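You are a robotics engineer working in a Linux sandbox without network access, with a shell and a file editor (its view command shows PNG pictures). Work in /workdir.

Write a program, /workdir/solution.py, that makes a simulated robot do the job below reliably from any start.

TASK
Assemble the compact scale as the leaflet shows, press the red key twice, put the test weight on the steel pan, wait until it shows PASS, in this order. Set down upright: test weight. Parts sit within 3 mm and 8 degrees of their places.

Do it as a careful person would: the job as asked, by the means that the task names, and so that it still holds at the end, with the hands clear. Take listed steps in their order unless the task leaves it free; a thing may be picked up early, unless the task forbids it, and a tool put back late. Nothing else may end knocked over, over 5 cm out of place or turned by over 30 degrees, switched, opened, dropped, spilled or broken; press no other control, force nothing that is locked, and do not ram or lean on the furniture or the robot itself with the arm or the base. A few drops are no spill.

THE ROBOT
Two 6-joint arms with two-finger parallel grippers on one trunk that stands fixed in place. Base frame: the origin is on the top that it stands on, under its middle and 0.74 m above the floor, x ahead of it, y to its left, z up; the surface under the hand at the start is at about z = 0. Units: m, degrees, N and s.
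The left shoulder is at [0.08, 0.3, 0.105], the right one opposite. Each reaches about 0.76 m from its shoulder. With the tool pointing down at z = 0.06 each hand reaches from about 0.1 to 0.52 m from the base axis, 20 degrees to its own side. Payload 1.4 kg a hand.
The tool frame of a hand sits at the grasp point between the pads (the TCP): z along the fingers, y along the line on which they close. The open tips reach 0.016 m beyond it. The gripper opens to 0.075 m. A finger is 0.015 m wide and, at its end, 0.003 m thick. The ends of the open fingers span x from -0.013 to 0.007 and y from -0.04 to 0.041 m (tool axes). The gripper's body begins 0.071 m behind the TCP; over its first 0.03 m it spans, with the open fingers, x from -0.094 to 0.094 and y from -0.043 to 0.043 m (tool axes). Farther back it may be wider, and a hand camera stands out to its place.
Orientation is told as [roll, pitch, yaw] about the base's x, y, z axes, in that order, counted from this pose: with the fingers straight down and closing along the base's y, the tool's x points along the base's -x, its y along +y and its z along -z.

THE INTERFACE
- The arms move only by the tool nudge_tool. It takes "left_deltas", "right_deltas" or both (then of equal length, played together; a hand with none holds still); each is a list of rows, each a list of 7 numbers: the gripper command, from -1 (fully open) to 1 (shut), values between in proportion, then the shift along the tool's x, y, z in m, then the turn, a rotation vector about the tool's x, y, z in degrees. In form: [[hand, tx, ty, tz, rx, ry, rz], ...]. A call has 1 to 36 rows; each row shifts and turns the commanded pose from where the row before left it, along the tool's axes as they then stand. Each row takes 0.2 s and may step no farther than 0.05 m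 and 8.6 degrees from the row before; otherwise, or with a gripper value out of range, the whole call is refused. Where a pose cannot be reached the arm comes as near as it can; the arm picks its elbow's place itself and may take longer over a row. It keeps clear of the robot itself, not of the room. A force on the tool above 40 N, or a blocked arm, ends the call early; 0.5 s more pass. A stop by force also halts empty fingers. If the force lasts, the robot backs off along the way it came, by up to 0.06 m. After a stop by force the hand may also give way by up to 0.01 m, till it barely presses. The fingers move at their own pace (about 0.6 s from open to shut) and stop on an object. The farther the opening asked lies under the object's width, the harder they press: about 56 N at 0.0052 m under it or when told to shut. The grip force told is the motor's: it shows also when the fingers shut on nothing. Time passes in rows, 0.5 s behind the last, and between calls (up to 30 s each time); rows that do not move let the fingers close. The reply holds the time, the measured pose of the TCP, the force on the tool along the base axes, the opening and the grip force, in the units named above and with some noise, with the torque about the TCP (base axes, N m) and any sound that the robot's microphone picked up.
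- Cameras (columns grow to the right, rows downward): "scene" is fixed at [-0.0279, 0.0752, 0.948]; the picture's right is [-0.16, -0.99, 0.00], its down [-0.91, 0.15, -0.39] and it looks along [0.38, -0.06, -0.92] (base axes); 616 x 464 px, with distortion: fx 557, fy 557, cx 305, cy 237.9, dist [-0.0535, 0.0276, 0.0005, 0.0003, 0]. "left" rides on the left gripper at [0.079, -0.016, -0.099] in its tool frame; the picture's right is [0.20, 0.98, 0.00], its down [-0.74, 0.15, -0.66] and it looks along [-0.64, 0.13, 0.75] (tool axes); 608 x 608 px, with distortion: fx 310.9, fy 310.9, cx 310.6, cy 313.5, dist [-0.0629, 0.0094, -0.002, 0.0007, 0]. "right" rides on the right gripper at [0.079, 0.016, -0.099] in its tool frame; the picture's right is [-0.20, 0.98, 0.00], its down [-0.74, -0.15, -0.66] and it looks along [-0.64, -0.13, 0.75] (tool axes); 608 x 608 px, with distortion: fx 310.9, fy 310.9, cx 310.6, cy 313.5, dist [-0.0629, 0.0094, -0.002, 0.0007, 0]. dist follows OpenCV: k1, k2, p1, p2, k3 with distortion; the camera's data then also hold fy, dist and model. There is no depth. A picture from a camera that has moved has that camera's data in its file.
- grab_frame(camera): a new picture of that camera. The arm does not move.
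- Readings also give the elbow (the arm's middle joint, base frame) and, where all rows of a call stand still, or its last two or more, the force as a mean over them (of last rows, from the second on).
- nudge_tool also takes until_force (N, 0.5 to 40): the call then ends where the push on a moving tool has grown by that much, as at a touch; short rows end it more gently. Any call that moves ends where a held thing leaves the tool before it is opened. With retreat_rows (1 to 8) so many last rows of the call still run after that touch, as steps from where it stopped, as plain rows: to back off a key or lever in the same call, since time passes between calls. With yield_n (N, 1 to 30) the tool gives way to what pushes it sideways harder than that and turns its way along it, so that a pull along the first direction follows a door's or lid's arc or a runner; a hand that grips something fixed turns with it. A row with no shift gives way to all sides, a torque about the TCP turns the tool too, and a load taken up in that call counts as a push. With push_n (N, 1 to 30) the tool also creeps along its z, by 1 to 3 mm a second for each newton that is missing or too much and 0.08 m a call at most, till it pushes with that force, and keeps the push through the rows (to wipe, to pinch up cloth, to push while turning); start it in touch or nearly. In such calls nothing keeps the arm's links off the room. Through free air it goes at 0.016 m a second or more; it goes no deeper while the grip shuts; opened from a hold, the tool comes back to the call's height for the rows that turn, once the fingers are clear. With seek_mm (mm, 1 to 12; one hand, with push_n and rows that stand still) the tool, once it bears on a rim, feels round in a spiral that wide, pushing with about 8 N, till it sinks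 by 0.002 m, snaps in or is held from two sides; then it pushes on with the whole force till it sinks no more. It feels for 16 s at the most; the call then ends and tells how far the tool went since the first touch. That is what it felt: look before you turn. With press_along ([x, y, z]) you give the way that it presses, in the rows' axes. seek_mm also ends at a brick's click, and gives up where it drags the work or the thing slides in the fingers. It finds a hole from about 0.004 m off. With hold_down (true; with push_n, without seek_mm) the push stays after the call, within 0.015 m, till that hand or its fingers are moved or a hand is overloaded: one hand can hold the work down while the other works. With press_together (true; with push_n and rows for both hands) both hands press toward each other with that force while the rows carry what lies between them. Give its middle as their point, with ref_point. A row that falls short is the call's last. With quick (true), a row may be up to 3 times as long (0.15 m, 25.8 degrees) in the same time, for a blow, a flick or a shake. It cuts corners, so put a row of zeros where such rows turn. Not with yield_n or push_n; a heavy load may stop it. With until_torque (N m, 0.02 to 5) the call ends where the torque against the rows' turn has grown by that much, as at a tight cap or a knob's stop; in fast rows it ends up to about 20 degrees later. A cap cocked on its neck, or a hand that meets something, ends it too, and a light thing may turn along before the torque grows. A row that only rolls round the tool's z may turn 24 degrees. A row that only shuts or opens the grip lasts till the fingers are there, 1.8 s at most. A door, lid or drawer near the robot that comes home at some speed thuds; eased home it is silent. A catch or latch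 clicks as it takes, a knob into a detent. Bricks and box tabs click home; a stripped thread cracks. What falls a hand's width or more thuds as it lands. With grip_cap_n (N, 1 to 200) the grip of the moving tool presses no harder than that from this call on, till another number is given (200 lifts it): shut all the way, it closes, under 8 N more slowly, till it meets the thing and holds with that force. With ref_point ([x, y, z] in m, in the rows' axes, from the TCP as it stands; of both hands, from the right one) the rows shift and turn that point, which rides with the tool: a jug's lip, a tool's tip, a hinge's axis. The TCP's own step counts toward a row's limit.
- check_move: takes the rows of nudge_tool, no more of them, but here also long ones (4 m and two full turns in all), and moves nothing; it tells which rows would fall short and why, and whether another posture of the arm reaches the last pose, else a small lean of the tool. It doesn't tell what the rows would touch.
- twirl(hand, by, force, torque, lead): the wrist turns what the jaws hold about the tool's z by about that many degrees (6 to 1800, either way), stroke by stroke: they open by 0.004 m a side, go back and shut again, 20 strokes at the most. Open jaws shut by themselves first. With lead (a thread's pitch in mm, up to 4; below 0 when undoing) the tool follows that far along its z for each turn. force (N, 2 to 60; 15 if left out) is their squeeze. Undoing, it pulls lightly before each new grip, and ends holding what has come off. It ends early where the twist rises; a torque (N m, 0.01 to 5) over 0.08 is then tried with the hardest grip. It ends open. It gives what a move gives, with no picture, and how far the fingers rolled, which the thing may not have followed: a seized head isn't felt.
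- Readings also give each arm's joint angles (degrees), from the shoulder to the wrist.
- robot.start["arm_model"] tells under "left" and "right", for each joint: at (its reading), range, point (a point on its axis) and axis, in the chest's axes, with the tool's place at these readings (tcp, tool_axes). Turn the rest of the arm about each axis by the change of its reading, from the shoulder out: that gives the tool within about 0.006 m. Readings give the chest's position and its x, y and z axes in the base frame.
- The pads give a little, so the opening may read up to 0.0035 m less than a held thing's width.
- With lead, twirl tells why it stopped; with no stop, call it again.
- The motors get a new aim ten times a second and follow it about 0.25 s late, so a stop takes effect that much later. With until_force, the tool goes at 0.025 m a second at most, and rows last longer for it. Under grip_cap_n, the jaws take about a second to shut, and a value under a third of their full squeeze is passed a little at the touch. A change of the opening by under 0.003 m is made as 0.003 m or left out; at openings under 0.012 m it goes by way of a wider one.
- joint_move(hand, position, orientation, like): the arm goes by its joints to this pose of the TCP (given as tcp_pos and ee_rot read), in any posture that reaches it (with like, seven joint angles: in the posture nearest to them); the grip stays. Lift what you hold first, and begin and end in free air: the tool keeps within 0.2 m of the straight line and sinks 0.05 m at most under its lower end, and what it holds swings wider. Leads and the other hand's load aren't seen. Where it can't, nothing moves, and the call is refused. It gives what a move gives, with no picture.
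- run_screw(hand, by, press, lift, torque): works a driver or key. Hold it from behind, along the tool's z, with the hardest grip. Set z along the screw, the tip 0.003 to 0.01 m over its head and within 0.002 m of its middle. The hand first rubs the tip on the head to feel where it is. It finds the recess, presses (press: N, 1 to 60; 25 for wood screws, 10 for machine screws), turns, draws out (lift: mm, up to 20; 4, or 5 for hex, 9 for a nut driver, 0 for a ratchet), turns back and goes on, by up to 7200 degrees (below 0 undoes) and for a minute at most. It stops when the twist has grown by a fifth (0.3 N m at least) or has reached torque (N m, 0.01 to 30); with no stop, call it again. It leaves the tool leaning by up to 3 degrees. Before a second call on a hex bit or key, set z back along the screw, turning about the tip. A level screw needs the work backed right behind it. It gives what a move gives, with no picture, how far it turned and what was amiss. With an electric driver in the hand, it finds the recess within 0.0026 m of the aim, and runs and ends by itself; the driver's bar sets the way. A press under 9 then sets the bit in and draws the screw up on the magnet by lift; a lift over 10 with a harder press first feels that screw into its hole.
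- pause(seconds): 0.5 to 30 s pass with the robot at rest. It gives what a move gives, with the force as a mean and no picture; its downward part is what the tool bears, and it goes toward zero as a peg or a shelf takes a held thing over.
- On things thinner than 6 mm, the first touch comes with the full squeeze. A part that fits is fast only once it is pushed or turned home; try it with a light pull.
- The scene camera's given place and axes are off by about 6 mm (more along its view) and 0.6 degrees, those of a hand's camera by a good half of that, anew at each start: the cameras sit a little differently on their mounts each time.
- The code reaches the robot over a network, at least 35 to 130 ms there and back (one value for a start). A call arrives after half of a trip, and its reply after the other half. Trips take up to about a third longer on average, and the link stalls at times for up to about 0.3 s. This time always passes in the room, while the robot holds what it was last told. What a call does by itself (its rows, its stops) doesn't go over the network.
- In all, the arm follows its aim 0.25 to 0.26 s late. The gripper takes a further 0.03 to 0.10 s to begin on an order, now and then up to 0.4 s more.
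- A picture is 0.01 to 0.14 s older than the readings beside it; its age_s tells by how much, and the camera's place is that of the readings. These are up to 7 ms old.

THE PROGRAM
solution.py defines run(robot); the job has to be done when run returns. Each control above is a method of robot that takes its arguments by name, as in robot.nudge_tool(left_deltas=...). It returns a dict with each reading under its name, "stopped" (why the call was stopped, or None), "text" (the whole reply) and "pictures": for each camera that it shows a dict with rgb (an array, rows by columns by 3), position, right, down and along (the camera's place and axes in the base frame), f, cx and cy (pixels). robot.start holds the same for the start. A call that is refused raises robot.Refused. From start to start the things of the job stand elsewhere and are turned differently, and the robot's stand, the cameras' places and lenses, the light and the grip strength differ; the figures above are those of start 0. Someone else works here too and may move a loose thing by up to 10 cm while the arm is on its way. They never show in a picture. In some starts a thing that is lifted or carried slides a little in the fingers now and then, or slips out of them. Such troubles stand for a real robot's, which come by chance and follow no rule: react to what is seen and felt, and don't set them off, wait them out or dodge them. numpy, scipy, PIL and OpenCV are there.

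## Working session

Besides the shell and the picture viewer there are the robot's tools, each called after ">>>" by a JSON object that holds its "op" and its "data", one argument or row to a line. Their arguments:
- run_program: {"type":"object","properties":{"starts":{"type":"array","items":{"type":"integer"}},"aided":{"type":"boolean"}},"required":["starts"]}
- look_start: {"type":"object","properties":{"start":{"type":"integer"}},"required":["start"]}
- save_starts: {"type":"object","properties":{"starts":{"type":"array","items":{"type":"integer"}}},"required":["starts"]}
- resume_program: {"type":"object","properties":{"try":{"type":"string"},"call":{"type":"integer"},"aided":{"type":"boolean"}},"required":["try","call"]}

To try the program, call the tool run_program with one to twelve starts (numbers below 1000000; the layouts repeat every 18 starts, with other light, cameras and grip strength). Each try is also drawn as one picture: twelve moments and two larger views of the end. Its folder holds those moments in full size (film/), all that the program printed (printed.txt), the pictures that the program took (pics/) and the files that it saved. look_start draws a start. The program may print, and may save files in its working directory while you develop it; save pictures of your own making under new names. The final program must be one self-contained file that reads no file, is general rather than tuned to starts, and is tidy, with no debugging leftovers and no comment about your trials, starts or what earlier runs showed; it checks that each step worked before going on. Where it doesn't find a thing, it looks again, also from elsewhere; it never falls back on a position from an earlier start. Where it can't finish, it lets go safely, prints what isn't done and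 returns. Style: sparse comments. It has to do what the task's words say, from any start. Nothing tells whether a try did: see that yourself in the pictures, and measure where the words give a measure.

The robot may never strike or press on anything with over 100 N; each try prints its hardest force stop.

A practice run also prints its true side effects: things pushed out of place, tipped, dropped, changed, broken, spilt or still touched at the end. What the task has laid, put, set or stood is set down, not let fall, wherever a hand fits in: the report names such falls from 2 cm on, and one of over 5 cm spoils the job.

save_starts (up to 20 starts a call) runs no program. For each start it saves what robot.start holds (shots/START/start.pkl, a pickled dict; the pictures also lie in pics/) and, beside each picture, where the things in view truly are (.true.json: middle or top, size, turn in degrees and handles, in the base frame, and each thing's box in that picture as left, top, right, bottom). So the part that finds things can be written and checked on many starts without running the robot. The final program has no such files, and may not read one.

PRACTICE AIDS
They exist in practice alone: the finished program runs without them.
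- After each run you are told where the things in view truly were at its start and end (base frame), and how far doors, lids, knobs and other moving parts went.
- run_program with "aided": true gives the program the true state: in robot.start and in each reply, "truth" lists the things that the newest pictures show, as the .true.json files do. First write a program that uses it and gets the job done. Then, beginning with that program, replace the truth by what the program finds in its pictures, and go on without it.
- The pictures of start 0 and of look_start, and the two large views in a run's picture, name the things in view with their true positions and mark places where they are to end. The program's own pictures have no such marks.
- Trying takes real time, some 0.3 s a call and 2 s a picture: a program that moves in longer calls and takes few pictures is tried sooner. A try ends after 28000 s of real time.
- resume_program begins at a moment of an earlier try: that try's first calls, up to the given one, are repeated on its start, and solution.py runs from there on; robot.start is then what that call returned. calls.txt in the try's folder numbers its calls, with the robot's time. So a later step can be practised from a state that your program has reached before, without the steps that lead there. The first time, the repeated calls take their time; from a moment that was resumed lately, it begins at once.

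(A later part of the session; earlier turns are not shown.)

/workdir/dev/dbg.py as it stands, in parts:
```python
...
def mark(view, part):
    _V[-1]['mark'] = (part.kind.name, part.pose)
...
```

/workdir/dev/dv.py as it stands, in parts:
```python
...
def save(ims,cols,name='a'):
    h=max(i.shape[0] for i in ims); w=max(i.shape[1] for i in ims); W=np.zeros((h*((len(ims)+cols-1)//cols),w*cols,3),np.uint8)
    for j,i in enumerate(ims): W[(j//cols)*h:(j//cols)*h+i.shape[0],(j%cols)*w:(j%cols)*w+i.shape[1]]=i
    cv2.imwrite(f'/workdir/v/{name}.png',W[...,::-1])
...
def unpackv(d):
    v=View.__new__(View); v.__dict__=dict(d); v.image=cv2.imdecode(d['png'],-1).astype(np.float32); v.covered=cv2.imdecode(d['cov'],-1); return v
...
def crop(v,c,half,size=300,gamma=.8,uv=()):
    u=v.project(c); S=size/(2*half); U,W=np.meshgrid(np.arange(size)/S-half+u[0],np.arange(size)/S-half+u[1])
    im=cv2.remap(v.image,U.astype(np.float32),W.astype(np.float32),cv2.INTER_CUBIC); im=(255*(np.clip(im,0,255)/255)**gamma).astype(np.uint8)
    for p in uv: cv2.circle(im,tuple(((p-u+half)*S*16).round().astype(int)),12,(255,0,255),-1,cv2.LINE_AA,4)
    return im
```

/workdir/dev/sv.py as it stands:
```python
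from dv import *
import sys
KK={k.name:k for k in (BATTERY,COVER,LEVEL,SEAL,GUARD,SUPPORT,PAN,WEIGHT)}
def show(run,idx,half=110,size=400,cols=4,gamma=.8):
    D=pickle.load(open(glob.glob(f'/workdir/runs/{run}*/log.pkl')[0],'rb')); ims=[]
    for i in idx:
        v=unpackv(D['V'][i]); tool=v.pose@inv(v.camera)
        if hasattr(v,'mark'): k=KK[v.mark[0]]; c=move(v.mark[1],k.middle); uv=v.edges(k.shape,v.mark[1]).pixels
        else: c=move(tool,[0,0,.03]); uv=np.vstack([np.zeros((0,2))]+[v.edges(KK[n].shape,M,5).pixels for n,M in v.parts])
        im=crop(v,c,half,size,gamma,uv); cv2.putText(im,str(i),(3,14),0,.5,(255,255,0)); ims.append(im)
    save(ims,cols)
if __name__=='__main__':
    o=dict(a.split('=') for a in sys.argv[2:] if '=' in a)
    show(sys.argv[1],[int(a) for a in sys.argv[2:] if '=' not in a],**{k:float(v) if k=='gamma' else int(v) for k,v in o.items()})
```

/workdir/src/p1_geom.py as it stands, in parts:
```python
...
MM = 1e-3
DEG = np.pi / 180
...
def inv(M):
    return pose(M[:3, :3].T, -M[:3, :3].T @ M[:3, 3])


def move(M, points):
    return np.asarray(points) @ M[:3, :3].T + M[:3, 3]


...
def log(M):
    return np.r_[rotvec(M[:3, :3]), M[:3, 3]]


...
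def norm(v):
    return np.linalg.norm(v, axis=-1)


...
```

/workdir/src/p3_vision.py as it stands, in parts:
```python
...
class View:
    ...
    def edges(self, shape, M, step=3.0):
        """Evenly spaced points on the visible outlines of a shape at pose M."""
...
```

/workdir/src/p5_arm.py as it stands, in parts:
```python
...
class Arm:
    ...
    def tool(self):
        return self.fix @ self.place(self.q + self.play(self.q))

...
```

>>> {"op": "run_program", "data": {
  "starts": [0,1,5,6],
  "aided": true
}}

```text
start 0: the program ran to its end; ended at 721 s after 493 calls; force stops 0; side effects: none; picture: runs/023_start0/film.png
truly, at the start (base frame, m): dust seal middle [0.294, 0.112, 0.014], turned -132.0 degrees; steel pan middle [0.475, -0.143, 0.014], turned 24.0 degrees; pan guard middle [0.366, -0.26, 0.018], turned 0.0 degrees; penlight battery middle [0.276, 0.171, 0.016], turned 159.0 degrees; penlight battery middle [0.367, 0.162, 0.016], turned -155.0 degrees; battery cover middle [0.48, 0.168, 0.018], turned 166.0 degrees; bubble level middle [0.241, 0.227, 0.017], turned 112.0 degrees; pan support middle [0.303, -0.123, 0.019], turned -90.0 degrees; red key middle [0.305, -0.032, 0.031], slid to -0.0 (shut 0.0, open 0.002); test weight middle [0.184, -0.187, 0.019], turned -88.0 degrees; steel pan top [0.475, -0.143, 0.019], turned 24.0 degrees; compact scale middle [0.368, 0.002, 0.03], turned -90.0 degrees; grey key middle [0.282, -0.032, 0.031], slid to -0.0 (shut 0.0, open 0.002); scale job board middle [0.368, 0.002, 0.012], turned -90.0 degrees; leaflet middle [0.628, 0.002, 0.133], turned -90.0 degrees
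truly, at the end (base frame, m): steel pan middle [0.364, 0.002, 0.05], turned -90.0 degrees; pan guard middle [0.364, 0.002, 0.038], turned 90.0 degrees; battery cover middle [0.436, 0.002, 0.038], turned 89.0 degrees; bubble level middle [0.346, -0.04, 0.032], turned 39.0 degrees; red key middle [0.305, -0.032, 0.031], slid to -0.0 (shut 0.0, open 0.002); test weight middle [0.363, 0.001, 0.088], turned -103.0 degrees; steel pan top [0.364, 0.002, 0.055], turned -90.0 degrees; compact scale middle [0.368, 0.002, 0.03], turned -90.0 degrees; grey key middle [0.282, -0.032, 0.031], slid to -0.0 (shut 0.0, open 0.002); scale job board middle [0.368, 0.002, 0.012], turned -90.0 degrees; leaflet middle [0.628, 0.002, 0.133], turned -90.0 degrees
truly, parts that move: red key slides from 0 (shut) to 2 (open) mm: -0 at the start, -0 to 1.5 on the way, -0 at the end; grey key slides from 0 (shut) to 2 (open) mm: -0 at the start, -0 to -0 on the way, -0 at the end
The scale is assembled and shows PASS.
calls 493 views 127 t 720.9 real 1007

start 1: the program ran to its end; ended at 217 s after 139 calls; force stops 0; side effects: cs cell1 is still touched; picture: runs/023_start1/film.png
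truly, at the start (base frame, m): dust seal middle [0.186, 0.159, 0.014], turned 114.0 degrees; steel pan middle [0.363, -0.123, 0.014], turned -90.0 degrees; pan guard middle [0.334, -0.227, 0.018], turned 63.0 degrees; penlight battery middle [0.323, 0.24, 0.016], turned 5.0 degrees; penlight battery middle [0.192, 0.256, 0.016], turned -9.0 degrees; battery cover middle [0.388, 0.117, 0.018], turned -115.0 degrees; bubble level middle [0.256, 0.273, 0.008], turned -180.0 degrees; pan support middle [0.265, -0.101, 0.016], turned 82.0 degrees; red key middle [0.255, -0.032, 0.031], slid to -0.0 (shut 0.0, open 0.002); test weight middle [0.222, -0.233, 0.042], turned -14.0 degrees; steel pan top [0.363, -0.123, 0.019], turned -90.0 degrees; compact scale middle [0.318, 0.002, 0.03], turned -90.0 degrees; scale job board middle [0.318, 0.002, 0.012], turned -90.0 degrees; grey key middle [0.232, -0.032, 0.031], slid to -0.0 (shut 0.0, open 0.002); leaflet middle [0.579, 0.009, 0.133], turned -90.0 degrees; duster middle [0.568, 0.702, 0.021], its own corners [[0.507, 0.675, 0.001], [0.473, 0.751, 0.004], [0.582, 0.651, 0.042], [0.623, 0.618, 0.001]], 21% lying open
truly, at the end (base frame, m): dust seal middle [0.186, 0.159, 0.014], turned 114.0 degrees; steel pan middle [0.363, -0.123, 0.014], turned -90.0 degrees; pan guard middle [0.334, -0.227, 0.018], turned 63.0 degrees; penlight battery middle [0.398, 0.002, 0.036], turned -90.0 degrees; penlight battery middle [0.376, -0.001, 0.058], turned -91.0 degrees; battery cover middle [0.388, 0.117, 0.018], turned -115.0 degrees; pan support middle [0.265, -0.101, 0.016], turned 82.0 degrees; red key middle [0.255, -0.032, 0.031], slid to -0.0 (shut 0.0, open 0.002); test weight middle [0.222, -0.233, 0.042], turned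 -14.0 degrees; steel pan top [0.363, -0.123, 0.019], turned -90.0 degrees; compact scale middle [0.318, 0.002, 0.03], turned -90.0 degrees; scale job board middle [0.318, 0.002, 0.012], turned -90.0 degrees; grey key middle [0.232, -0.032, 0.031], slid to -0.0 (shut 0.0, open 0.002); leaflet middle [0.579, 0.009, 0.133], turned -90.0 degrees
truly, parts that move: red key slides from 0 (shut) to 2 (open) mm: -0 at the start, -0 to -0 on the way, -0 at the end; grey key slides from 0 (shut) to 2 (open) mm: -0 at the start, -0 to -0 on the way, -0 at the end
Stopped: there is no place to set the battery down. Not done: fit the battery; fit the battery cover; fit the bubble level; fit the dust seal; fit the pan guard; fit the pan support; fit the steel pan; press the red key; press the red key again; put the test weight on the pan; wait for PASS.
The hands are not clear: there is no place to set the battery down.
calls 139 views 37 t 216.8 real 281

start 5: the program ran to its end; ended at 342 s after 224 calls; force stops 0; side effects: cs level is still touched; picture: runs/023_start5/film.png
truly, at the start (base frame, m): dust seal middle [0.174, 0.154, 0.01], turned -118.0 degrees; steel pan middle [0.42, -0.124, 0.014], turned 51.0 degrees; pan guard middle [0.424, -0.235, 0.018], turned 162.0 degrees; penlight battery middle [0.246, 0.311, 0.007], turned -48.0 degrees; penlight battery middle [0.251, 0.208, 0.016], turned 55.0 degrees; battery cover middle [0.351, 0.277, 0.015], turned -29.0 degrees; bubble level middle [0.164, -0.082, 0.008], turned -88.0 degrees; pan support middle [0.31, -0.196, 0.016], turned 5.0 degrees; red key middle [0.255, -0.032, 0.031], slid to -0.0 (shut 0.0, open 0.002); test weight middle [0.223, -0.145, 0.042], turned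 -74.0 degrees; steel pan top [0.42, -0.124, 0.019], turned 51.0 degrees; compact scale middle [0.318, 0.002, 0.03], turned -90.0 degrees; leaflet middle [0.581, 0.071, 0.133], turned -91.0 degrees; scale job board middle [0.318, 0.002, 0.012], turned -90.0 degrees; grey key middle [0.232, -0.032, 0.031], slid to -0.0 (shut 0.0, open 0.002)
truly, at the end (base frame, m): dust seal middle [0.174, 0.154, 0.01], turned -118.0 degrees; steel pan middle [0.42, -0.124, 0.014], turned 51.0 degrees; pan guard middle [0.424, -0.235, 0.018], turned 162.0 degrees; battery cover middle [0.386, 0.002, 0.038], turned -90.0 degrees; bubble level middle [0.151, 0.006, 0.034], turned -4.0 degrees; pan support middle [0.31, -0.196, 0.016], turned 5.0 degrees; red key middle [0.255, -0.032, 0.031], slid to -0.0 (shut 0.0, open 0.002); test weight middle [0.223, -0.145, 0.042], turned -74.0 degrees; steel pan top [0.42, -0.124, 0.019], turned 51.0 degrees; compact scale middle [0.318, 0.002, 0.03], turned -90.0 degrees; grey key middle [0.232, -0.032, 0.031], slid to -0.0 (shut 0.0, open 0.002); scale job board middle [0.318, 0.002, 0.012], turned -90.0 degrees; leaflet middle [0.581, 0.071, 0.133], turned -91.0 degrees
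truly, parts that move: red key slides from 0 (shut) to 2 (open) mm: -0 at the start, -0 to -0 on the way, -0 at the end; grey key slides from 0 (shut) to 2 (open) mm: -0 at the start, -0 to -0 on the way, -0 at the end
Stopped: there is no place to set the bubble level down. Not done: fit the bubble level; fit the dust seal; fit the pan guard; fit the pan support; fit the steel pan; press the red key; press the red key again; put the test weight on the pan; wait for PASS.
The hands are not clear: there is no place to set the bubble level down.
calls 224 views 52 t 342.1 real 409

start 6: the program ran to its end; ended at 247 s after 151 calls; force stops 0; side effects: cs cell1 is still touched; picture: runs/023_start6/film.png
truly, at the start (base frame, m): dust seal middle [0.287, -0.088, 0.014], turned 73.0 degrees; steel pan middle [0.402, -0.116, 0.014], turned -18.0 degrees; pan guard middle [0.389, -0.236, 0.018], turned -16.0 degrees; penlight battery middle [0.172, 0.057, 0.013], turned -6.0 degrees; penlight battery middle [0.25, 0.184, 0.016], turned -166.0 degrees; battery cover middle [0.436, 0.15, 0.018], turned -105.0 degrees; bubble level middle [0.169, 0.097, 0.008], turned -88.0 degrees; pan support middle [0.17, -0.24, 0.009], turned 46.0 degrees; red key middle [0.255, -0.032, 0.031], slid to -0.0 (shut 0.0, open 0.002); test weight middle [0.281, -0.175, 0.042], turned 73.0 degrees; steel pan top [0.402, -0.116, 0.019], turned -18.0 degrees; compact scale middle [0.318, 0.002, 0.03], turned -90.0 degrees; grey key middle [0.232, -0.032, 0.031], slid to -0.0 (shut 0.0, open 0.002); scale job board middle [0.318, 0.002, 0.012], turned -90.0 degrees; leaflet middle [0.578, 0.002, 0.133], turned -90.0 degrees
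truly, at the end (base frame, m): dust seal middle [0.287, -0.088, 0.014], turned 73.0 degrees; steel pan middle [0.402, -0.116, 0.014], turned -18.0 degrees; pan guard middle [0.389, -0.236, 0.018], turned -16.0 degrees; penlight battery middle [0.398, 0.002, 0.036], turned -90.0 degrees; penlight battery middle [0.376, 0.003, 0.053], turned -90.0 degrees; battery cover middle [0.436, 0.15, 0.018], turned -105.0 degrees; bubble level middle [0.169, 0.097, 0.008], turned -88.0 degrees; pan support middle [0.17, -0.241, 0.009], turned 46.0 degrees; red key middle [0.255, -0.032, 0.031], slid to -0.0 (shut 0.0, open 0.002); test weight middle [0.281, -0.175, 0.042], turned 73.0 degrees; steel pan top [0.402, -0.116, 0.019], turned -18.0 degrees; compact scale middle [0.318, 0.002, 0.03], turned -90.0 degrees; scale job board middle [0.318, 0.002, 0.012], turned -90.0 degrees; grey key middle [0.232, -0.032, 0.031], slid to -0.0 (shut 0.0, open 0.002); leaflet middle [0.578, 0.002, 0.133], turned -90.0 degrees
truly, parts that move: red key slides from 0 (shut) to 2 (open) mm: -0 at the start, -0 to -0 on the way, -0 at the end; grey key slides from 0 (shut) to 2 (open) mm: -0 at the start, -0 to -0 on the way, -0 at the end
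Stopped: there is no place to set the battery down. Not done: fit the battery; fit the battery cover; fit the bubble level; fit the dust seal; fit the pan guard; fit the pan support; fit the steel pan; press the red key; press the red key again; put the test weight on the pan; wait for PASS.
The hands are not clear: there is no place to set the battery down.
calls 151 views 36 t 246.9 real 314
```

```bash
cd /workdir; for s in 1 6; do echo == $s; grep -v " cal \|found\|inspect" runs/023_start$s/log.txt | tail -22 | cut -c1-170; done; echo == 5; grep -v " cal \|found\|align" runs/023_start5/log.txt | tail -22 | cut -c1-170
```

```text
== 1
c104 v28    align [-0.2 0.0 0.4] [0.1 -0.1 0.0]
c104 v28 down [-0.1 -0.1 -0.1 0.3 -0.0 -0.4]
c105 v28 shut 12.90 14.00 34.40
c107 v29 held True 0.81 0.89 40 [-0.0 -0.7 -0.0 0.7 -0.0 0.5] 12.90 err[-0.6 0.3 0.8] tilt 0
c110 v30 held True 0.99 0.95 42 [-0.0 -0.6 0.1 0.7 -0.1 0.6] 12.90 err[0.8 0.3 -0.7] tilt 1
c112 v30    align [-0.7 0.1 -0.0] [0.2 -0.1 0.1]
c114 v30 aside [10.0 182.0 16.0]
c122 v32 PLAN battery left 3.02 False 0.01 [56.5 -0.4 37.0] [0.1 0.0 -1.0]
c127 v32    align [-0.8 -0.3 -0.7] [-0.1 0.3 0.3]
c128 v33 hover True 0.91 84 [0.4 0.4 -0.1] [-0.1 -0.2 -1.2]
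c129 v33    align [0.6 -0.1 0.2] [0.1 -0.1 -0.1]
c129 v33 down [-0.1 -0.1 0.1 -0.7 -0.1 -0.1]
c130 v33 shut 12.90 14.00 33.20
c132 v34   wide 0.60 27 0.84 37 [0.1 -0.4 0.2 -0.2 0.3 2.9]
c132 v34 held True 0.81 0.84 37 [-0.0 -0.0 -0.0 0.0 0.0 -0.0] 12.90 err[-1.0 0.5 1.9] tilt 0
c135 v34    align [0.3 -0.6 1.9] [-0.0 0.1 0.1]
c136 v35   wide 0.68 30 0.79 34 [-0.0 2.3 -0.3 3.0 -0.4 -4.1]
c136 v35 held True 0.91 0.68 30 [0.0 -0.2 0.0 0.0 0.1 -0.1] 12.90 err[-0.6 2.3 2.7] tilt 7
c136 v35 off [-0.1 -0.3 2.5] [0.5 -0.0 0.2]
c138 v36   wide 0.47 21 0.75 36 [0.3 5.8 0.6 -2.6 1.0 4.6]
c138 v36 held True 0.92 0.75 36 [-0.0 0.0 -0.0 0.0 -0.0 -0.0] 12.90 err[-2.6 6.3 -2.9] tilt 7
c138 v36 within 6.50 [-2.1 3.7 14.1] [-6.6 -0.0 0.0] [0.5 -1.3 4.5] 
== 6
c121 v30   wide 0.49 19 0.84 32 [-0.1 9.2 -0.3 1.1 -0.3 0.0]
c121 v30 held True 0.83 0.84 32 [-0.0 0.0 -0.0 0.0 -0.0 0.0] 12.70 err[-0.3 -1.5 1.1] tilt 13
c121 v30 within 6.50 [1.2 0.9 9.1] [11.8 0.0 -0.1] [1.8 0.8 4.1] 
c125 v31 held True 0.72 0.72 28 [-0.0 -0.0 -0.0 -0.1 -0.1 -0.0] 12.70 err[-1.4 -0.5 1.8] tilt 3
c126 v31    align [-0.0 -1.5 -0.4] [-0.2 -0.2 -0.5]
c128 v31 aside [-188.0 2.0 7.0]
c130 v31 PLAN battery right 3.05 False 0.01 [56.5 -0.4 37.0] [0.1 0.1 -1.0]
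c135 v31    align [0.9 0.9 1.2] [0.1 -0.3 -0.4]
c136 v32 hover True 0.76 68 [0.8 0.4 0.2] [-0.7 0.1 1.1]
c137 v32    align [-1.7 0.6 -0.8] [0.0 0.4 0.3]
c139 v32    align [-0.3 0.6 0.6] [0.1 0.0 -0.2]
c139 v32 down [-0.1 -0.1 0.2 -0.4 0.5 -0.5]
c140 v32 shut 12.90 14.00 40.40
c142 v33 held True 0.76 0.74 32 [0.0 -2.0 -0.1 0.5 -0.1 0.4] 12.90 err[-0.5 1.1 -1.4] tilt 3
c145 v33    align [-0.0 -0.5 -4.2] [-0.3 0.1 -0.1]
c147 v33    align [-0.3 0.6 0.3] [0.2 0.1 0.0]
c148 v34   wide 0.64 28 0.84 38 [-0.1 -1.2 -0.4 -1.7 -0.5 4.4]
c148 v34 held True 0.91 0.84 38 [-0.0 0.0 0.0 -0.0 0.0 0.0] 12.90 err[0.0 -1.9 2.0] tilt 5
c148 v34 off [-0.5 -1.5 3.7] [1.0 -0.0 -0.2]
c150 v34    align [0.4 -0.3 0.3] [0.2 -0.2 -0.0]
c151 v35 held True 0.90 0.84 37 [0.0 -0.2 -0.1 -0.2 -0.0 -0.1] 12.90 err[-0.8 -1.7 2.6] tilt 5
c151 v35 off [0.7 -0.3 0.5] [0.2 -0.0 -0.1]
== 5
c174 v43 PLAN bubble level right 5.14 True 0.02 [-2.0 -106.0 12.0] [0.7 0.0 -0.7]
c175 v43 PLAN bubble level right 5.14 True 0.02 [-2.0 -106.0 12.0] [0.7 0.0 -0.7]
c176 v43 PLAN bubble level right 5.14 True 0.02 [-2.0 -106.0 12.0] [0.7 0.0 -0.7]
c177 v43 PLAN bubble level right 5.14 True 0.02 [52.0 -166.0 12.0] [0.7 0.0 -0.7]
c178 v43 PLAN bubble level right 5.14 True 0.02 [52.0 -166.0 12.0] [0.7 0.0 -0.7]
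c179 v43 PLAN bubble level right 5.14 True 0.02 [52.0 -166.0 12.0] [0.7 0.0 -0.7]
c180 v43 PLAN bubble level left 5.14 True 0.02 [-176.0 2.0 3.0] [0.7 0.0 -0.7]
c188 v44 hover True 0.85 63 [-0.6 -0.3 0.2] [0.8 -2.1 0.2]
c189 v44 down [-0.5 -0.1 0.1 -0.6 0.1 1.6]
c190 v44 shut 14.50 16.00 38.10
c192 v45   wide 0.48 15 0.93 28 [-0.1 -11.9 -0.0 0.3 -0.3 -0.4]
c192 v45 held True 0.71 0.93 28 [-0.0 0.0 -0.0 -0.0 0.0 -0.0] 14.50 err[-0.4 0.1 -0.9] tilt 90
c195 v46 held True 0.75 0.77 24 [-0.1 0.0 -0.0 -0.1 -0.1 -0.2] 14.50 err[-1.1 -0.2 -0.6] tilt 34
c198 v46 aside [-176.0 2.0 3.0]
c208 v48 inspect dust seal 0.90 38 [0.6 1.5 -0.2] err[0.1 1.8 0.0] tilt 23
c208 v48 inspect bubble level 0.92 123 [9.4 3.4 1.3] err[-0.6 0.4 0.8] tilt 0
c208 v48 PLAN bubble level right 0.00 False 0.02 [-22.0 -42.0 24.5] [-0.0 0.0 -1.0]
c215 v49 hover True 0.91 64 [0.3 -0.1 -0.0] [-1.6 -2.8 -0.4]
c218 v50 hover True 0.93 65 [0.0 -0.0 -0.0] [-0.5 -1.2 -0.8]
c221 v50 down [-0.0 0.1 0.1 0.3 1.5 0.1]
c222 v50 shut 14.50 16.00 39.00
c224 v51 held True 0.98 1.00 36 [-0.0 -0.9 -0.0 -0.5 0.2 -0.2] 14.50 err[-0.8 0.3 -1.3] tilt 1
```

```bash
cd /workdir/dev; cat > s1.py <<'E'
from sv import *
import sys
# true middle of held part in tool frame, per held view
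for run in sys.argv[1:]:
    D=pickle.load(open(glob.glob(f'/workdir/runs/{run}/log.pkl')[0],'rb')); print('==',run); last=-5
    for i,d in enumerate(D['V']):
        if 'mark' not in d: continue
        k=KK[d['mark'][0]]; M=d['mark'][1]; tool=d['pose']@inv(d['camera'])
        ts=[t for t in d['truth'] if t['name'].endswith(k.name)]
        if not ts: continue
        t=min(ts,key=lambda t:norm(t['centre']-D['S']-move(M,k.middle)))
        if i!=last+1: print(k.name)
        last=i
        tt=np.arccos(-tool[2,2])/DEG
        print('  v%d c%d'%(i,d['call']),'true',(move(inv(tool),t['centre']-D['S'])/MM).round(1),'est',(move(inv(tool)@M,k.middle)/MM).round(1),'tilt',t['tilt'],'est',round(np.arccos(M[2,2])/DEG,1),'z',round(t['centre'][2]/MM))
E
python3 s1.py 023_start1 023_start6; python3 - <<'E'
import pickle
D=pickle.load(open('/workdir/runs/023_start1/log.pkl','rb'))
print([t for t in D['V'][36]['truth'] if 'battery' in t['name']][0])
E
```

```text
== 023_start1
battery
  v23 c80 true [ 0.7  0.3 11.7] est [ 0.4  0.1 11.7] tilt 0 est 90.5 z 41
  v24 c84 true [ 0.6  0.1 12.3] est [ 0.3  0.  11.7] tilt 7 est 89.7 z 52
  v25 c86 true [ 0.3  0.4 12.6] est [ 0.2 -0.  11.5] tilt 7 est 89.8 z 41
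battery
  v29 c107 true [-1.2 -0.2 12.6] est [-0.3  0.  11.9] tilt 0 est 91.0 z 41
  v30 c110 true [ 0.6 -0.2 11.3] est [-0.4  0.1 11.8] tilt 1 est 89.8 z 26
battery
  v34 c132 true [ 0.5 -0.8 11.2] est [ 1.3 -0.3  9.2] tilt 0 est 90.8 z 40
  v35 c136 true [-0.6 -0.  12.3] est [ 1.2 -0.3  9.3] tilt 7 est 90.5 z 54
  v36 c138 true [-0.6 -0.6 12.2] est [ 4.7 -1.3  5. ] tilt 13 est 83.4 z 45
== 023_start6
battery
  v22 c85 true [-1.9  0.3 10. ] est [-2.5  0.1 10.3] tilt 15 est 74.0 z 36
  v23 c89 true [-0.9 -0.4 10.1] est [-2.5  0.1 10.3] tilt 14 est 90.3 z 52
  v24 c91 true [-1.3 -0.3  9.6] est [-2.5  0.1 10.3] tilt 14 est 90.1 z 42
battery
  v28 c115 true [-1.4 -0.3 12.7] est [-1.1  0.4 11.7] tilt 4 est 89.1 z 39
  v29 c119 true [-1.9  0.8 14. ] est [-1.1  0.5 11.8] tilt 8 est 88.8 z 53
  v30 c121 true [-2.7  0.  13. ] est [-1.8  0.3 11.3] tilt 13 est 101.8 z 45
  v31 c125 true [-2.4 -0.6 13.4] est [-1.8  0.4 11.4] tilt 3 est 90.2 z 20
battery
  v33 c142 true [ 0.9 -0.9 10.6] est [ 0.4  0.1 12.1] tilt 3 est 88.1 z 32
  v34 c148 true [ 0.9  0.8 10.4] est [2.4 0.5 8.1] tilt 5 est 91.0 z 55
  v35 c151 true [ 1.3  0.1 11.1] est [2.6 0.6 8.1] tilt 5 est 90.2 z 53
{'name': 'penlight battery', 'centre': [0.398, 0.002, 0.036], 'size': [0.05, 0.014, 0.014], 'yaw': -90.0, 'tilt': 7, 'foot_top_z': [0.028, 0.044]}
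```

```bash
cd /workdir/dev; cat > s2.py <<'E'
from sv import *
import sys
def pair(run,i,ref,half=45,size=360):
    D=pickle.load(open(glob.glob(f'/workdir/runs/{run}/log.pkl')[0],'rb'))
    v=unpackv(D['V'][i]); k=KK[v.mark[0]]; M=v.mark[1]; c=move(M,k.middle)
    a=crop(v,c,half,size,.8); b=crop(v,c,half,size,.8,v.edges(k.shape,M).pixels)
    cv2.putText(a,run[-6:]+' %d'%i,(3,14),0,.5,(255,255,0)); return [a,b]
if __name__=='__main__':
    ims=[]
    for a in sys.argv[1:]:
        r,i=a.split(':'); ims+=pair(r,int(i),None)
    save(ims,4)
E
python3 s2.py 023_start1:29 023_start1:34 023_start1:35 023_start1:36 023_start6:30 023_start6:34
```

```text
(no output)
```

View /workdir/v/a.png

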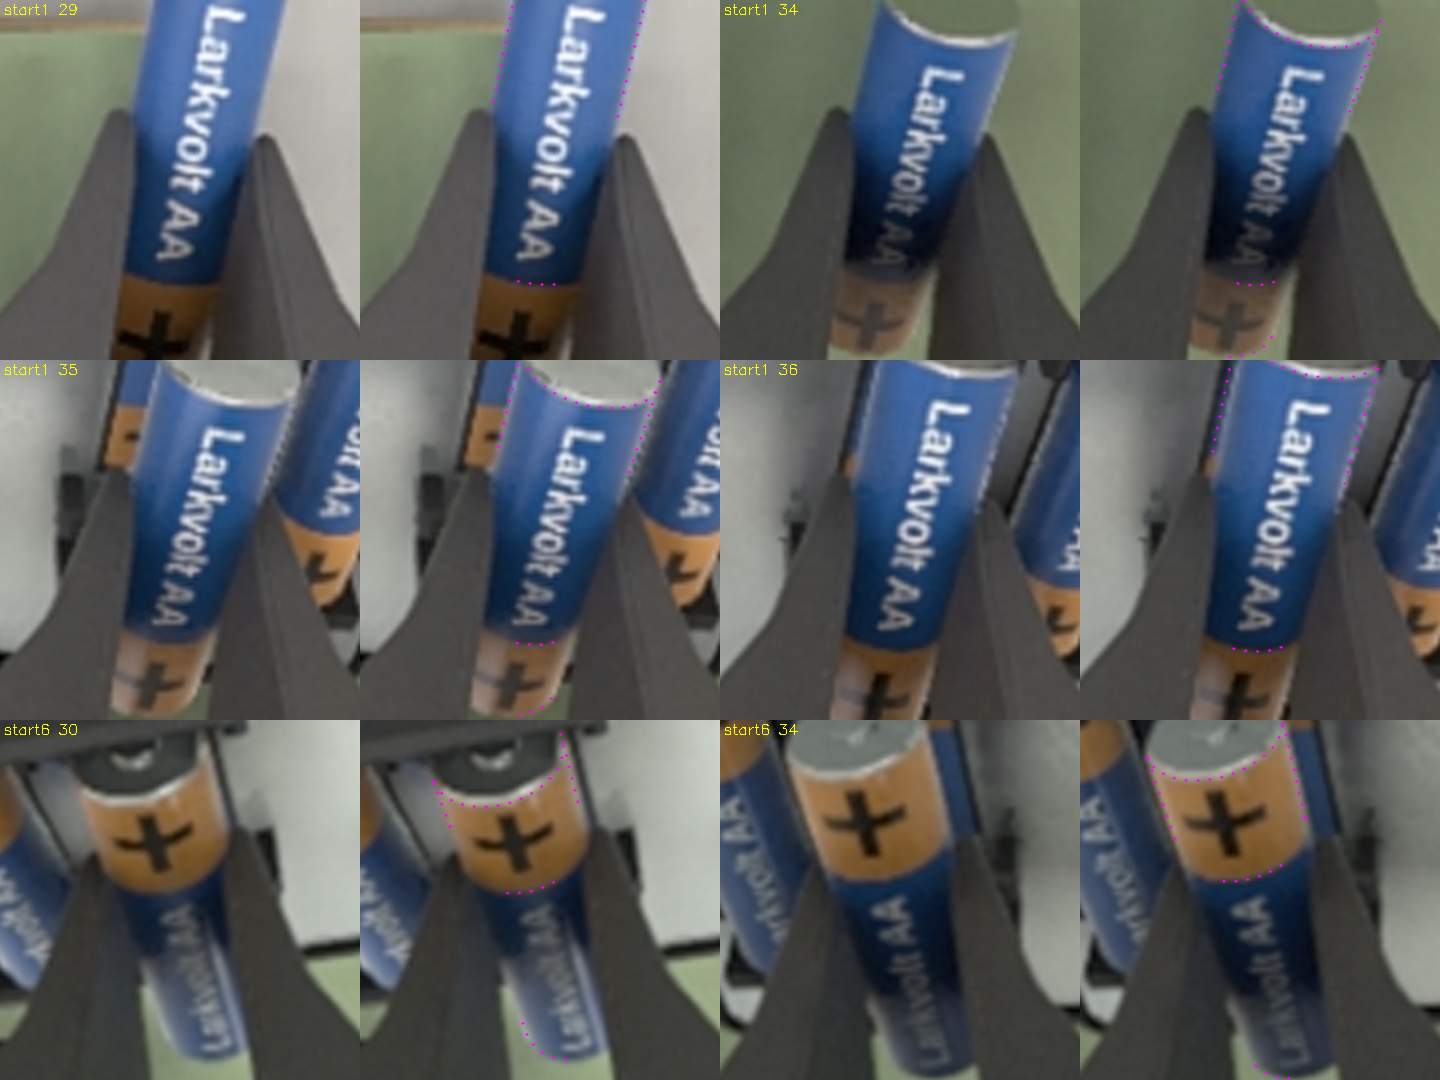

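```bash
cd /workdir; tail -12 runs/023_start5/calls.txt | cut -c1-200; grep -c check_move runs/023_start5/calls.txt; grep "PLAN" runs/023_start5/log.txt | cut -c1-120 | awk '{print $4,$5,$6,$7,$8}' | uniq -c; grep -v " cal \|found\|align\|inspect\|hover\|down\|shut\|  wide" runs/023_start0/log.txt | grep -v "held" | cut -c1-150
```

```text
213 329.4 s nudge_tool
214 331.1 s nudge_tool
215 331.2 s grab_frame
216 332.8 s nudge_tool
217 334.2 s nudge_tool
218 334.3 s grab_frame
219 336.3 s nudge_tool
220 337.5 s nudge_tool
221 338.9 s nudge_tool
222 340.3 s nudge_tool
223 342.1 s nudge_tool
224 342.1 s grab_frame
60
      1 battery left 1.21 False 0.01
      1 battery left 3.02 False 0.01
      1 battery cover left 1.77 False
      6 bubble level right 5.14 True
      1 bubble level left 5.14 True
      1 bubble level right 0.00 False
c68 v21 PLAN battery right 3.57 False 0.01 [79.5 -0.4 37.0] [0.5 0.2 -0.8]
c85 v24 off [3.4 -1.9 1.5] [-0.3 0.0 0.3]
c88 v25 off [1.5 0.7 0.2] [-0.4 0.0 -0.1]
c91 v26 off [0.8 0.2 -1.8] [-0.8 0.0 -0.1]
c93 v27 within 6.50 [1.4 2.0 12.1] [0.7 -0.0 0.0] [2.9 -0.9 4.4] 
c97 v28 off [1.5 1.4 2.0] [-0.4 0.0 0.1]
c100 v29 off [1.8 7.3 1.4] [3.5 -0.0 0.2]
c103 v30 off [1.3 0.5 0.1] [0.0 -0.0 0.0]
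c106 v31 off [2.2 -0.5 1.7] [-0.3 0.0 -0.0]
c109 v32 off [1.5 0.4 -1.8] [0.1 -0.0 0.0]
c116 v33 off [0.7 1.1 0.6] [-0.2 0.0 0.2]
c118 v34 within 6.50 [1.3 1.5 11.0] [0.3 -0.0 -0.4] [2.5 1.2 6.7] 
c121 v35 off [0.6 0.4 -2.8] [-0.1 0.0 0.2]
c123 v36 within 6.50 [0.8 0.5 10.8] [0.0 -0.0 -0.0] [1.8 0.4 5.9] 
c126 v37 off [0.7 1.6 -3.0] [-0.0 0.0 0.3]
c129 v38 off [1.1 -0.4 -1.2] [-0.2 0.0 -0.0]
c131 v39 within 6.50 [2.0 0.4 10.8] [-0.0 -0.0 -0.4] [4.6 0.9 7.1] 
c135 v40 off [1.1 1.1 -2.0] [-0.2 0.0 -0.1]
c138 v41 off [1.7 -0.4 0.2] [-0.3 0.0 0.1]
c141 v42 off [0.9 -0.3 -0.9] [-0.0 -0.0 -0.2]
c143 v43 within 6.50 [2.1 0.4 10.7] [-0.1 -0.0 -0.1] [0.9 0.2 5.2] 
c150 v44 aside [22.0 116.0 16.0]
c158 v46 PLAN battery right 2.88 False 0.01 [79.5 -0.4 37.0] [0.5 0.3 -0.8]
c173 v49 off [1.2 -0.3 -0.2] [-0.2 0.0 0.2]
c175 v50 within 6.50 [1.0 -0.1 4.4] [1.2 -0.0 -0.0] [0.5 -0.1 2.3] 
c176 v50 push 5 [-0.7 -1.1 3.4] [1.0 -0.0 0.0] [-1.4 -0.1 4.9] 
c177 v50 push 8 [-0.9 -1.7 1.5] [0.8 -0.0 -0.0] [1.4 1.2 5.9] 
c178 v50 push 12 [-0.8 -2.5 -3.1] [0.5 -0.0 0.0] [0.9 0.6 11.4] snap
c181 v50 DONE battery
c187 v52 PLAN battery right 5.83 False 0.01 [56.5 -0.4 37.0] [0.3 0.0 -1.0]
c201 v55 off [1.2 -0.6 0.2] [-0.8 -0.0 -0.4]
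c203 v56 within 6.50 [1.7 0.4 4.8] [0.5 0.0 -0.0] [-0.7 -0.7 1.1] 
c204 v56 push 5 [-0.4 -0.1 4.1] [0.7 0.0 0.0] [-0.1 -0.1 3.6] 
c205 v56 push 8 [-1.7 -0.5 -0.3] [0.5 0.0 0.0] [-0.7 -0.2 5.4] 
c206 v56 push 12 [-1.7 -0.9 -2.7] [0.4 0.0 -0.0] [1.5 0.3 12.2] snap
c209 v56 DONE battery
c217 v58 PLAN battery cover left 2.50 False 0.05 [68.0 0.0 30.0] [0.4 -0.1 -0.9]
c231 v61 off [-0.6 1.2 -0.4] [0.0 0.1 0.5]
c233 v62 within 6.50 [0.7 -0.7 11.2] [-0.3 -0.6 -0.2] [2.0 -0.6 5.1] 
c236 v63 off [-0.2 0.3 -3.0] [-1.7 -0.1 -0.0]
c238 v64 within 6.50 [0.1 0.3 0.9] [1.1 0.1 -0.0] [0.5 0.6 0.2] 
c239 v64 push 5 [-0.2 0.5 -0.4] [1.2 0.3 -0.1] [1.3 0.1 6.2] 
c240 v64 push 8 [-0.1 0.9 -0.8] [1.4 0.4 -0.2] [1.3 -0.7 9.3] 
c241 v64 push 12 [-0.2 1.4 -1.3] [1.6 0.4 -0.2] [-0.9 -0.3 11.9] 
c242 v64 push 16 [-0.5 2.2 -2.0] [1.8 0.4 -0.2] [-0.3 -0.4 16.0] 
c243 v64 push 21 [-1.4 3.2 -4.1] [2.1 0.6 -0.2] [-1.2 0.3 20.1] snap
c246 v64 DONE battery cover
c252 v66 PLAN bubble level left 0.53 False 0.02 [-22.0 -42.0 24.5] [0.3 0.1 -1.0]
c266 v69 off [-0.8 -0.2 -0.6] [0.8 0.4 -0.0]
c268 v70 within 6.50 [0.1 -0.6 2.5] [0.2 0.0 -0.0] [1.8 -3.8 1.8] 
c269 v70 push 4 [0.3 0.0 1.2] [-0.0 -0.1 0.0] [0.5 -1.2 4.2] 
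c270 v70 push 9 [0.1 0.4 0.2] [0.1 -0.0 -0.0] [0.4 0.3 10.0] 
c272 v71 within 2.50 [-0.0 -0.1 0.4] [-0.1 -0.2 0.0] [1.8 -2.7 2.1] 
c280 v73 SEATED bubble level 0.65 [-0.2 0.1 0.5] [0.2 0.2 0.0] 0.65 [-0.4 0.2 0.9] [0.5 0.6 0.0] err[-0.2 0.1 0.5] tilt 0
c280 v73 DONE bubble level
c286 v75 PLAN dust seal left 0.83 False 0.03 [-4.0 0.0 30.0] [-0.1 0.1 -1.0]
c300 v78 off [-1.8 0.2 -0.5] [0.6 -0.3 -0.0]
c303 v79 off [0.6 0.1 0.7] [-0.1 -0.1 0.0]
c305 v80 within 9.00 [-0.5 -0.3 3.2] [-0.4 0.1 0.0] [1.9 -1.0 2.6] 
c313 v82 SEATED dust seal 0.67 [-0.1 -0.2 -0.4] [-0.6 -0.4 0.0] 0.67 [-0.1 -0.3 -0.6] [-0.9 -0.4 0.0] err[-0.1 -0.2 -0.1] tilt 0
c313 v82 DONE dust seal
c321 v84 PLAN pan guard right 0.84 False 0.06 [-4.0 0.0 30.0] [-0.0 -0.1 -1.0]
c337 v87 off [-0.3 -0.7 -0.9] [0.0 0.2 0.0]
c339 v88 within 6.50 [0.4 -0.4 2.4] [0.3 -0.2 0.3] [1.6 1.1 1.6] 
c340 v88 push 4 [-0.2 -0.6 0.4] [0.2 -0.0 0.3] [-0.3 0.0 4.8] 
c342 v89 within 2.50 [0.3 -0.4 0.1] [0.1 0.2 0.2] [-1.2 -1.1 0.9] 
c350 v91 SEATED pan guard 0.55 [0.3 -0.3 0.0] [-0.2 0.2 0.1] 0.55 [0.3 -0.3 0.0] [-0.2 0.2 0.1] err[0.3 -0.3 0.9] tilt 0
c350 v91 DONE pan guard
c356 v93 PLAN pan support right 1.75 False 0.02 [-4.0 0.0 39.5] [0.1 -0.0 -1.0]
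c370 v96 off [0.1 -1.1 -3.7] [-0.9 1.1 -0.3]
c373 v97 off [0.8 0.4 0.1] [0.2 -1.1 0.1]
c375 v98 within 6.50 [0.6 0.3 9.4] [0.1 0.2 -0.0] [2.1 1.2 5.2] 
c378 v99 off [-0.3 -0.7 -2.3] [-0.4 -0.0 0.2]
c380 v100 within 6.50 [-0.8 -0.3 1.0] [-0.3 3.6 -0.3] [1.8 1.2 3.1] 
c381 v100 push 5 [-1.0 -0.3 0.3] [-0.3 3.7 -0.3] [-2.8 -1.9 5.4] 
c382 v100 push 8 [-0.7 -1.0 -0.5] [-0.4 3.6 -0.3] [-2.9 -3.2 8.9] 
c383 v100 push 12 [-0.8 -1.1 -0.9] [-0.5 3.6 -0.4] [1.0 0.1 13.6] 
c384 v100 push 16 [-0.6 -1.2 -1.8] [-0.6 3.6 -0.4] [0.2 0.9 16.4] 
c385 v100 push 21 [-0.9 -1.2 -3.6] [-0.6 3.7 -0.4] [-2.5 -3.3 19.8] snap
c388 v100 DONE pan support
c394 v102 PLAN steel pan right 0.46 False 0.05 [-4.0 0.0 45.5] [-0.1 0.1 -1.0]
c408 v105 off [0.6 -0.5 0.5] [0.1 1.1 0.1]
c410 v106 within 6.50 [-0.2 0.4 1.0] [0.0 -0.7 0.1] [1.7 0.8 0.5] 
c411 v106 push 3 [-0.6 0.4 0.8] [0.0 -0.7 0.1] [0.9 0.8 3.1] 
c413 v107 within 2.50 [-0.3 0.4 0.9] [0.0 -0.7 0.1] [-1.4 -0.4 -0.3] 
c421 v109 SEATED steel pan 0.96 [-0.1 0.2 0.3] [-0.1 0.4 0.4] 0.96 [-0.1 0.2 0.3] [-0.1 0.4 0.4] err[-0.1 0.2 0.8] tilt 0
c421 v109 DONE steel pan
c426 v110 pressing 4 [-0.5 0.4 -7.6] [-1.5 -2.7 3.9] click
c430 v111 display CAL CAL
c435 v112 pressing 4 [0.3 -0.4 -7.3] [0.3 1.2 2.7] click
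c439 v113 display SOOO SOO?
c441 v114 display SOOO SOO?
c443 v115 display SOOO ??
c446 v116 display SOOO SOOO
c452 v118 PLAN test weight right 4.44 False 0.04 [-4.0 0.0 55.5] [0.7 0.0 -0.7]
c453 v118 PLAN test weight right 4.80 False 0.04 [-4.0 0.0 55.5] [0.6 0.0 -0.8]
c454 v118 PLAN test weight right 5.31 False 0.04 [-4.0 0.0 55.5] [0.5 0.0 -0.8]
c455 v118 PLAN test weight left 5.38 False 0.04 [-4.0 0.0 55.5] [0.6 -0.2 -0.8]
c458 v118 PLAN test weight left 5.89 False 0.04 [-4.0 0.0 55.5] [0.6 -0.2 -0.8]
c475 v121 off [0.1 0.2 -2.4] [-0.9 0.4 0.0]
c477 v122 within 6.50 [0.7 -0.9 1.1] [-0.0 -0.2 -0.0] [1.6 0.7 -5.8] 
c478 v122 push 2 [0.2 1.1 -5.4] [2.3 -0.5 -0.0] [-4.2 0.8 -2.3] 
c480 v123 within 2.50 [-0.1 0.4 -5.5] [2.2 -0.6 -0.0] [-1.4 1.9 1.9] 
c488 v125 SEATED test weight 0.78 [-1.4 -0.5 1.1] [-0.3 0.0 0.0] 0.78 [-1.7 -0.5 1.7] [-0.2 -0.1 0.0] err[-0.4 0.5 1.6] tilt 0
c488 v125 DONE test weight
c491 v126 display PASS PASS
```

```bash
cd /workdir/dev; python3 s1.py 023_start0 | head -30; python3 s2.py 023_start0:23 023_start0:27 023_start0:36 023_start0:39 023_start0:43 023_start0:50
```

```text
== 023_start0
battery
  v23 c80 true [-0.6 -0.9 12.1] est [ 0.2  0.5 11.1] tilt 4 est 89.6 z 41
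  v24 c85 true [-1.3  1.3 13.1] est [ 0.1  0.4 10.9] tilt 4 est 89.7 z 54
  v25 c88 true [-1.1  0.4 12.4] est [-0.1  0.4 10.8] tilt 4 est 89.6 z 53
  v26 c91 true [-0.7  0.6 12. ] est [-0.2  0.3 10.7] tilt 4 est 89.2 z 51
  v27 c93 true [-1.4  1.3 11.6] est [-0.2  0.3 10.7] tilt 5 est 90.7 z 49
  v28 c97 true [-0.8  0.3 11.7] est [-0.3  0.3 10.7] tilt 4 est 89.6 z 55
  v29 c100 true [-1.5  1.2 11.8] est [-5.  -0.1 15.4] tilt 5 est 93.5 z 56
  v30 c103 true [-1.3  0.7 11.7] est [-4.9 -0.1 15.4] tilt 4 est 90.0 z 55
  v31 c106 true [-1.3  0.6 11.3] est [-4.9 -0.2 15.4] tilt 4 est 89.7 z 57
  v32 c109 true [-1.2  0.8 11.7] est [-5.  -0.2 15.4] tilt 4 est 90.1 z 53
  v33 c116 true [-1.8  1.1 11.4] est [-5.  -0.1 15.4] tilt 4 est 89.8 z 56
  v34 c118 true [-1.7  0.7 10.9] est [-5.1 -0.  15.3] tilt 4 est 90.3 z 50
  v35 c121 true [-1.4  1.1 11.9] est [-5.   0.  15.4] tilt 4 est 89.9 z 52
  v36 c123 true [-1.9  1.2 10.8] est [-5.1 -0.  15.3] tilt 4 est 90.0 z 50
  v37 c126 true [-1.4  1.  11.4] est [-5.1 -0.1 15.3] tilt 4 est 90.0 z 52
  v38 c129 true [-1.4  0.6 11.3] est [-5.1  0.1 15.3] tilt 4 est 89.8 z 54
  v39 c131 true [-2.   0.4 10.8] est [-5.1 -0.  15.3] tilt 4 est 90.0 z 50
  v40 c135 true [-1.8  0.6 11.7] est [-5.1 -0.1 15.3] tilt 4 est 89.8 z 53
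  v41 c138 true [-1.2  0.3 11.6] est [-5.1 -0.  15.3] tilt 4 est 89.7 z 55
  v42 c141 true [-1.3  0.4 11.4] est [-5.1 -0.1 15.3] tilt 3 est 90.0 z 54
  v43 c143 true [-2.   0.7 10.8] est [-5.1  0.  15.3] tilt 4 est 89.9 z 50
  v44 c147 true [-0.7  1.1 10.3] est [-5.1 -0.1 15.3] tilt 4 est 89.1 z 31
battery
  v48 c169 true [ 1.3  0.7 11.1] est [ 0.1  0.4 11.7] tilt 9 est 89.3 z 38
  v49 c173 true [-0.3  1.1 12.4] est [ 0.1  0.4 11.7] tilt 10 est 89.8 z 53
  v50 c175 true [-0.   0.8 12.4] est [ 0.2  0.3 11.7] tilt 10 est 91.2 z 41
battery
  v54 c197 true [ 0.3  0.8 11.8] est [-0.3  0.4 11.3] tilt 0 est 89.9 z 42
```

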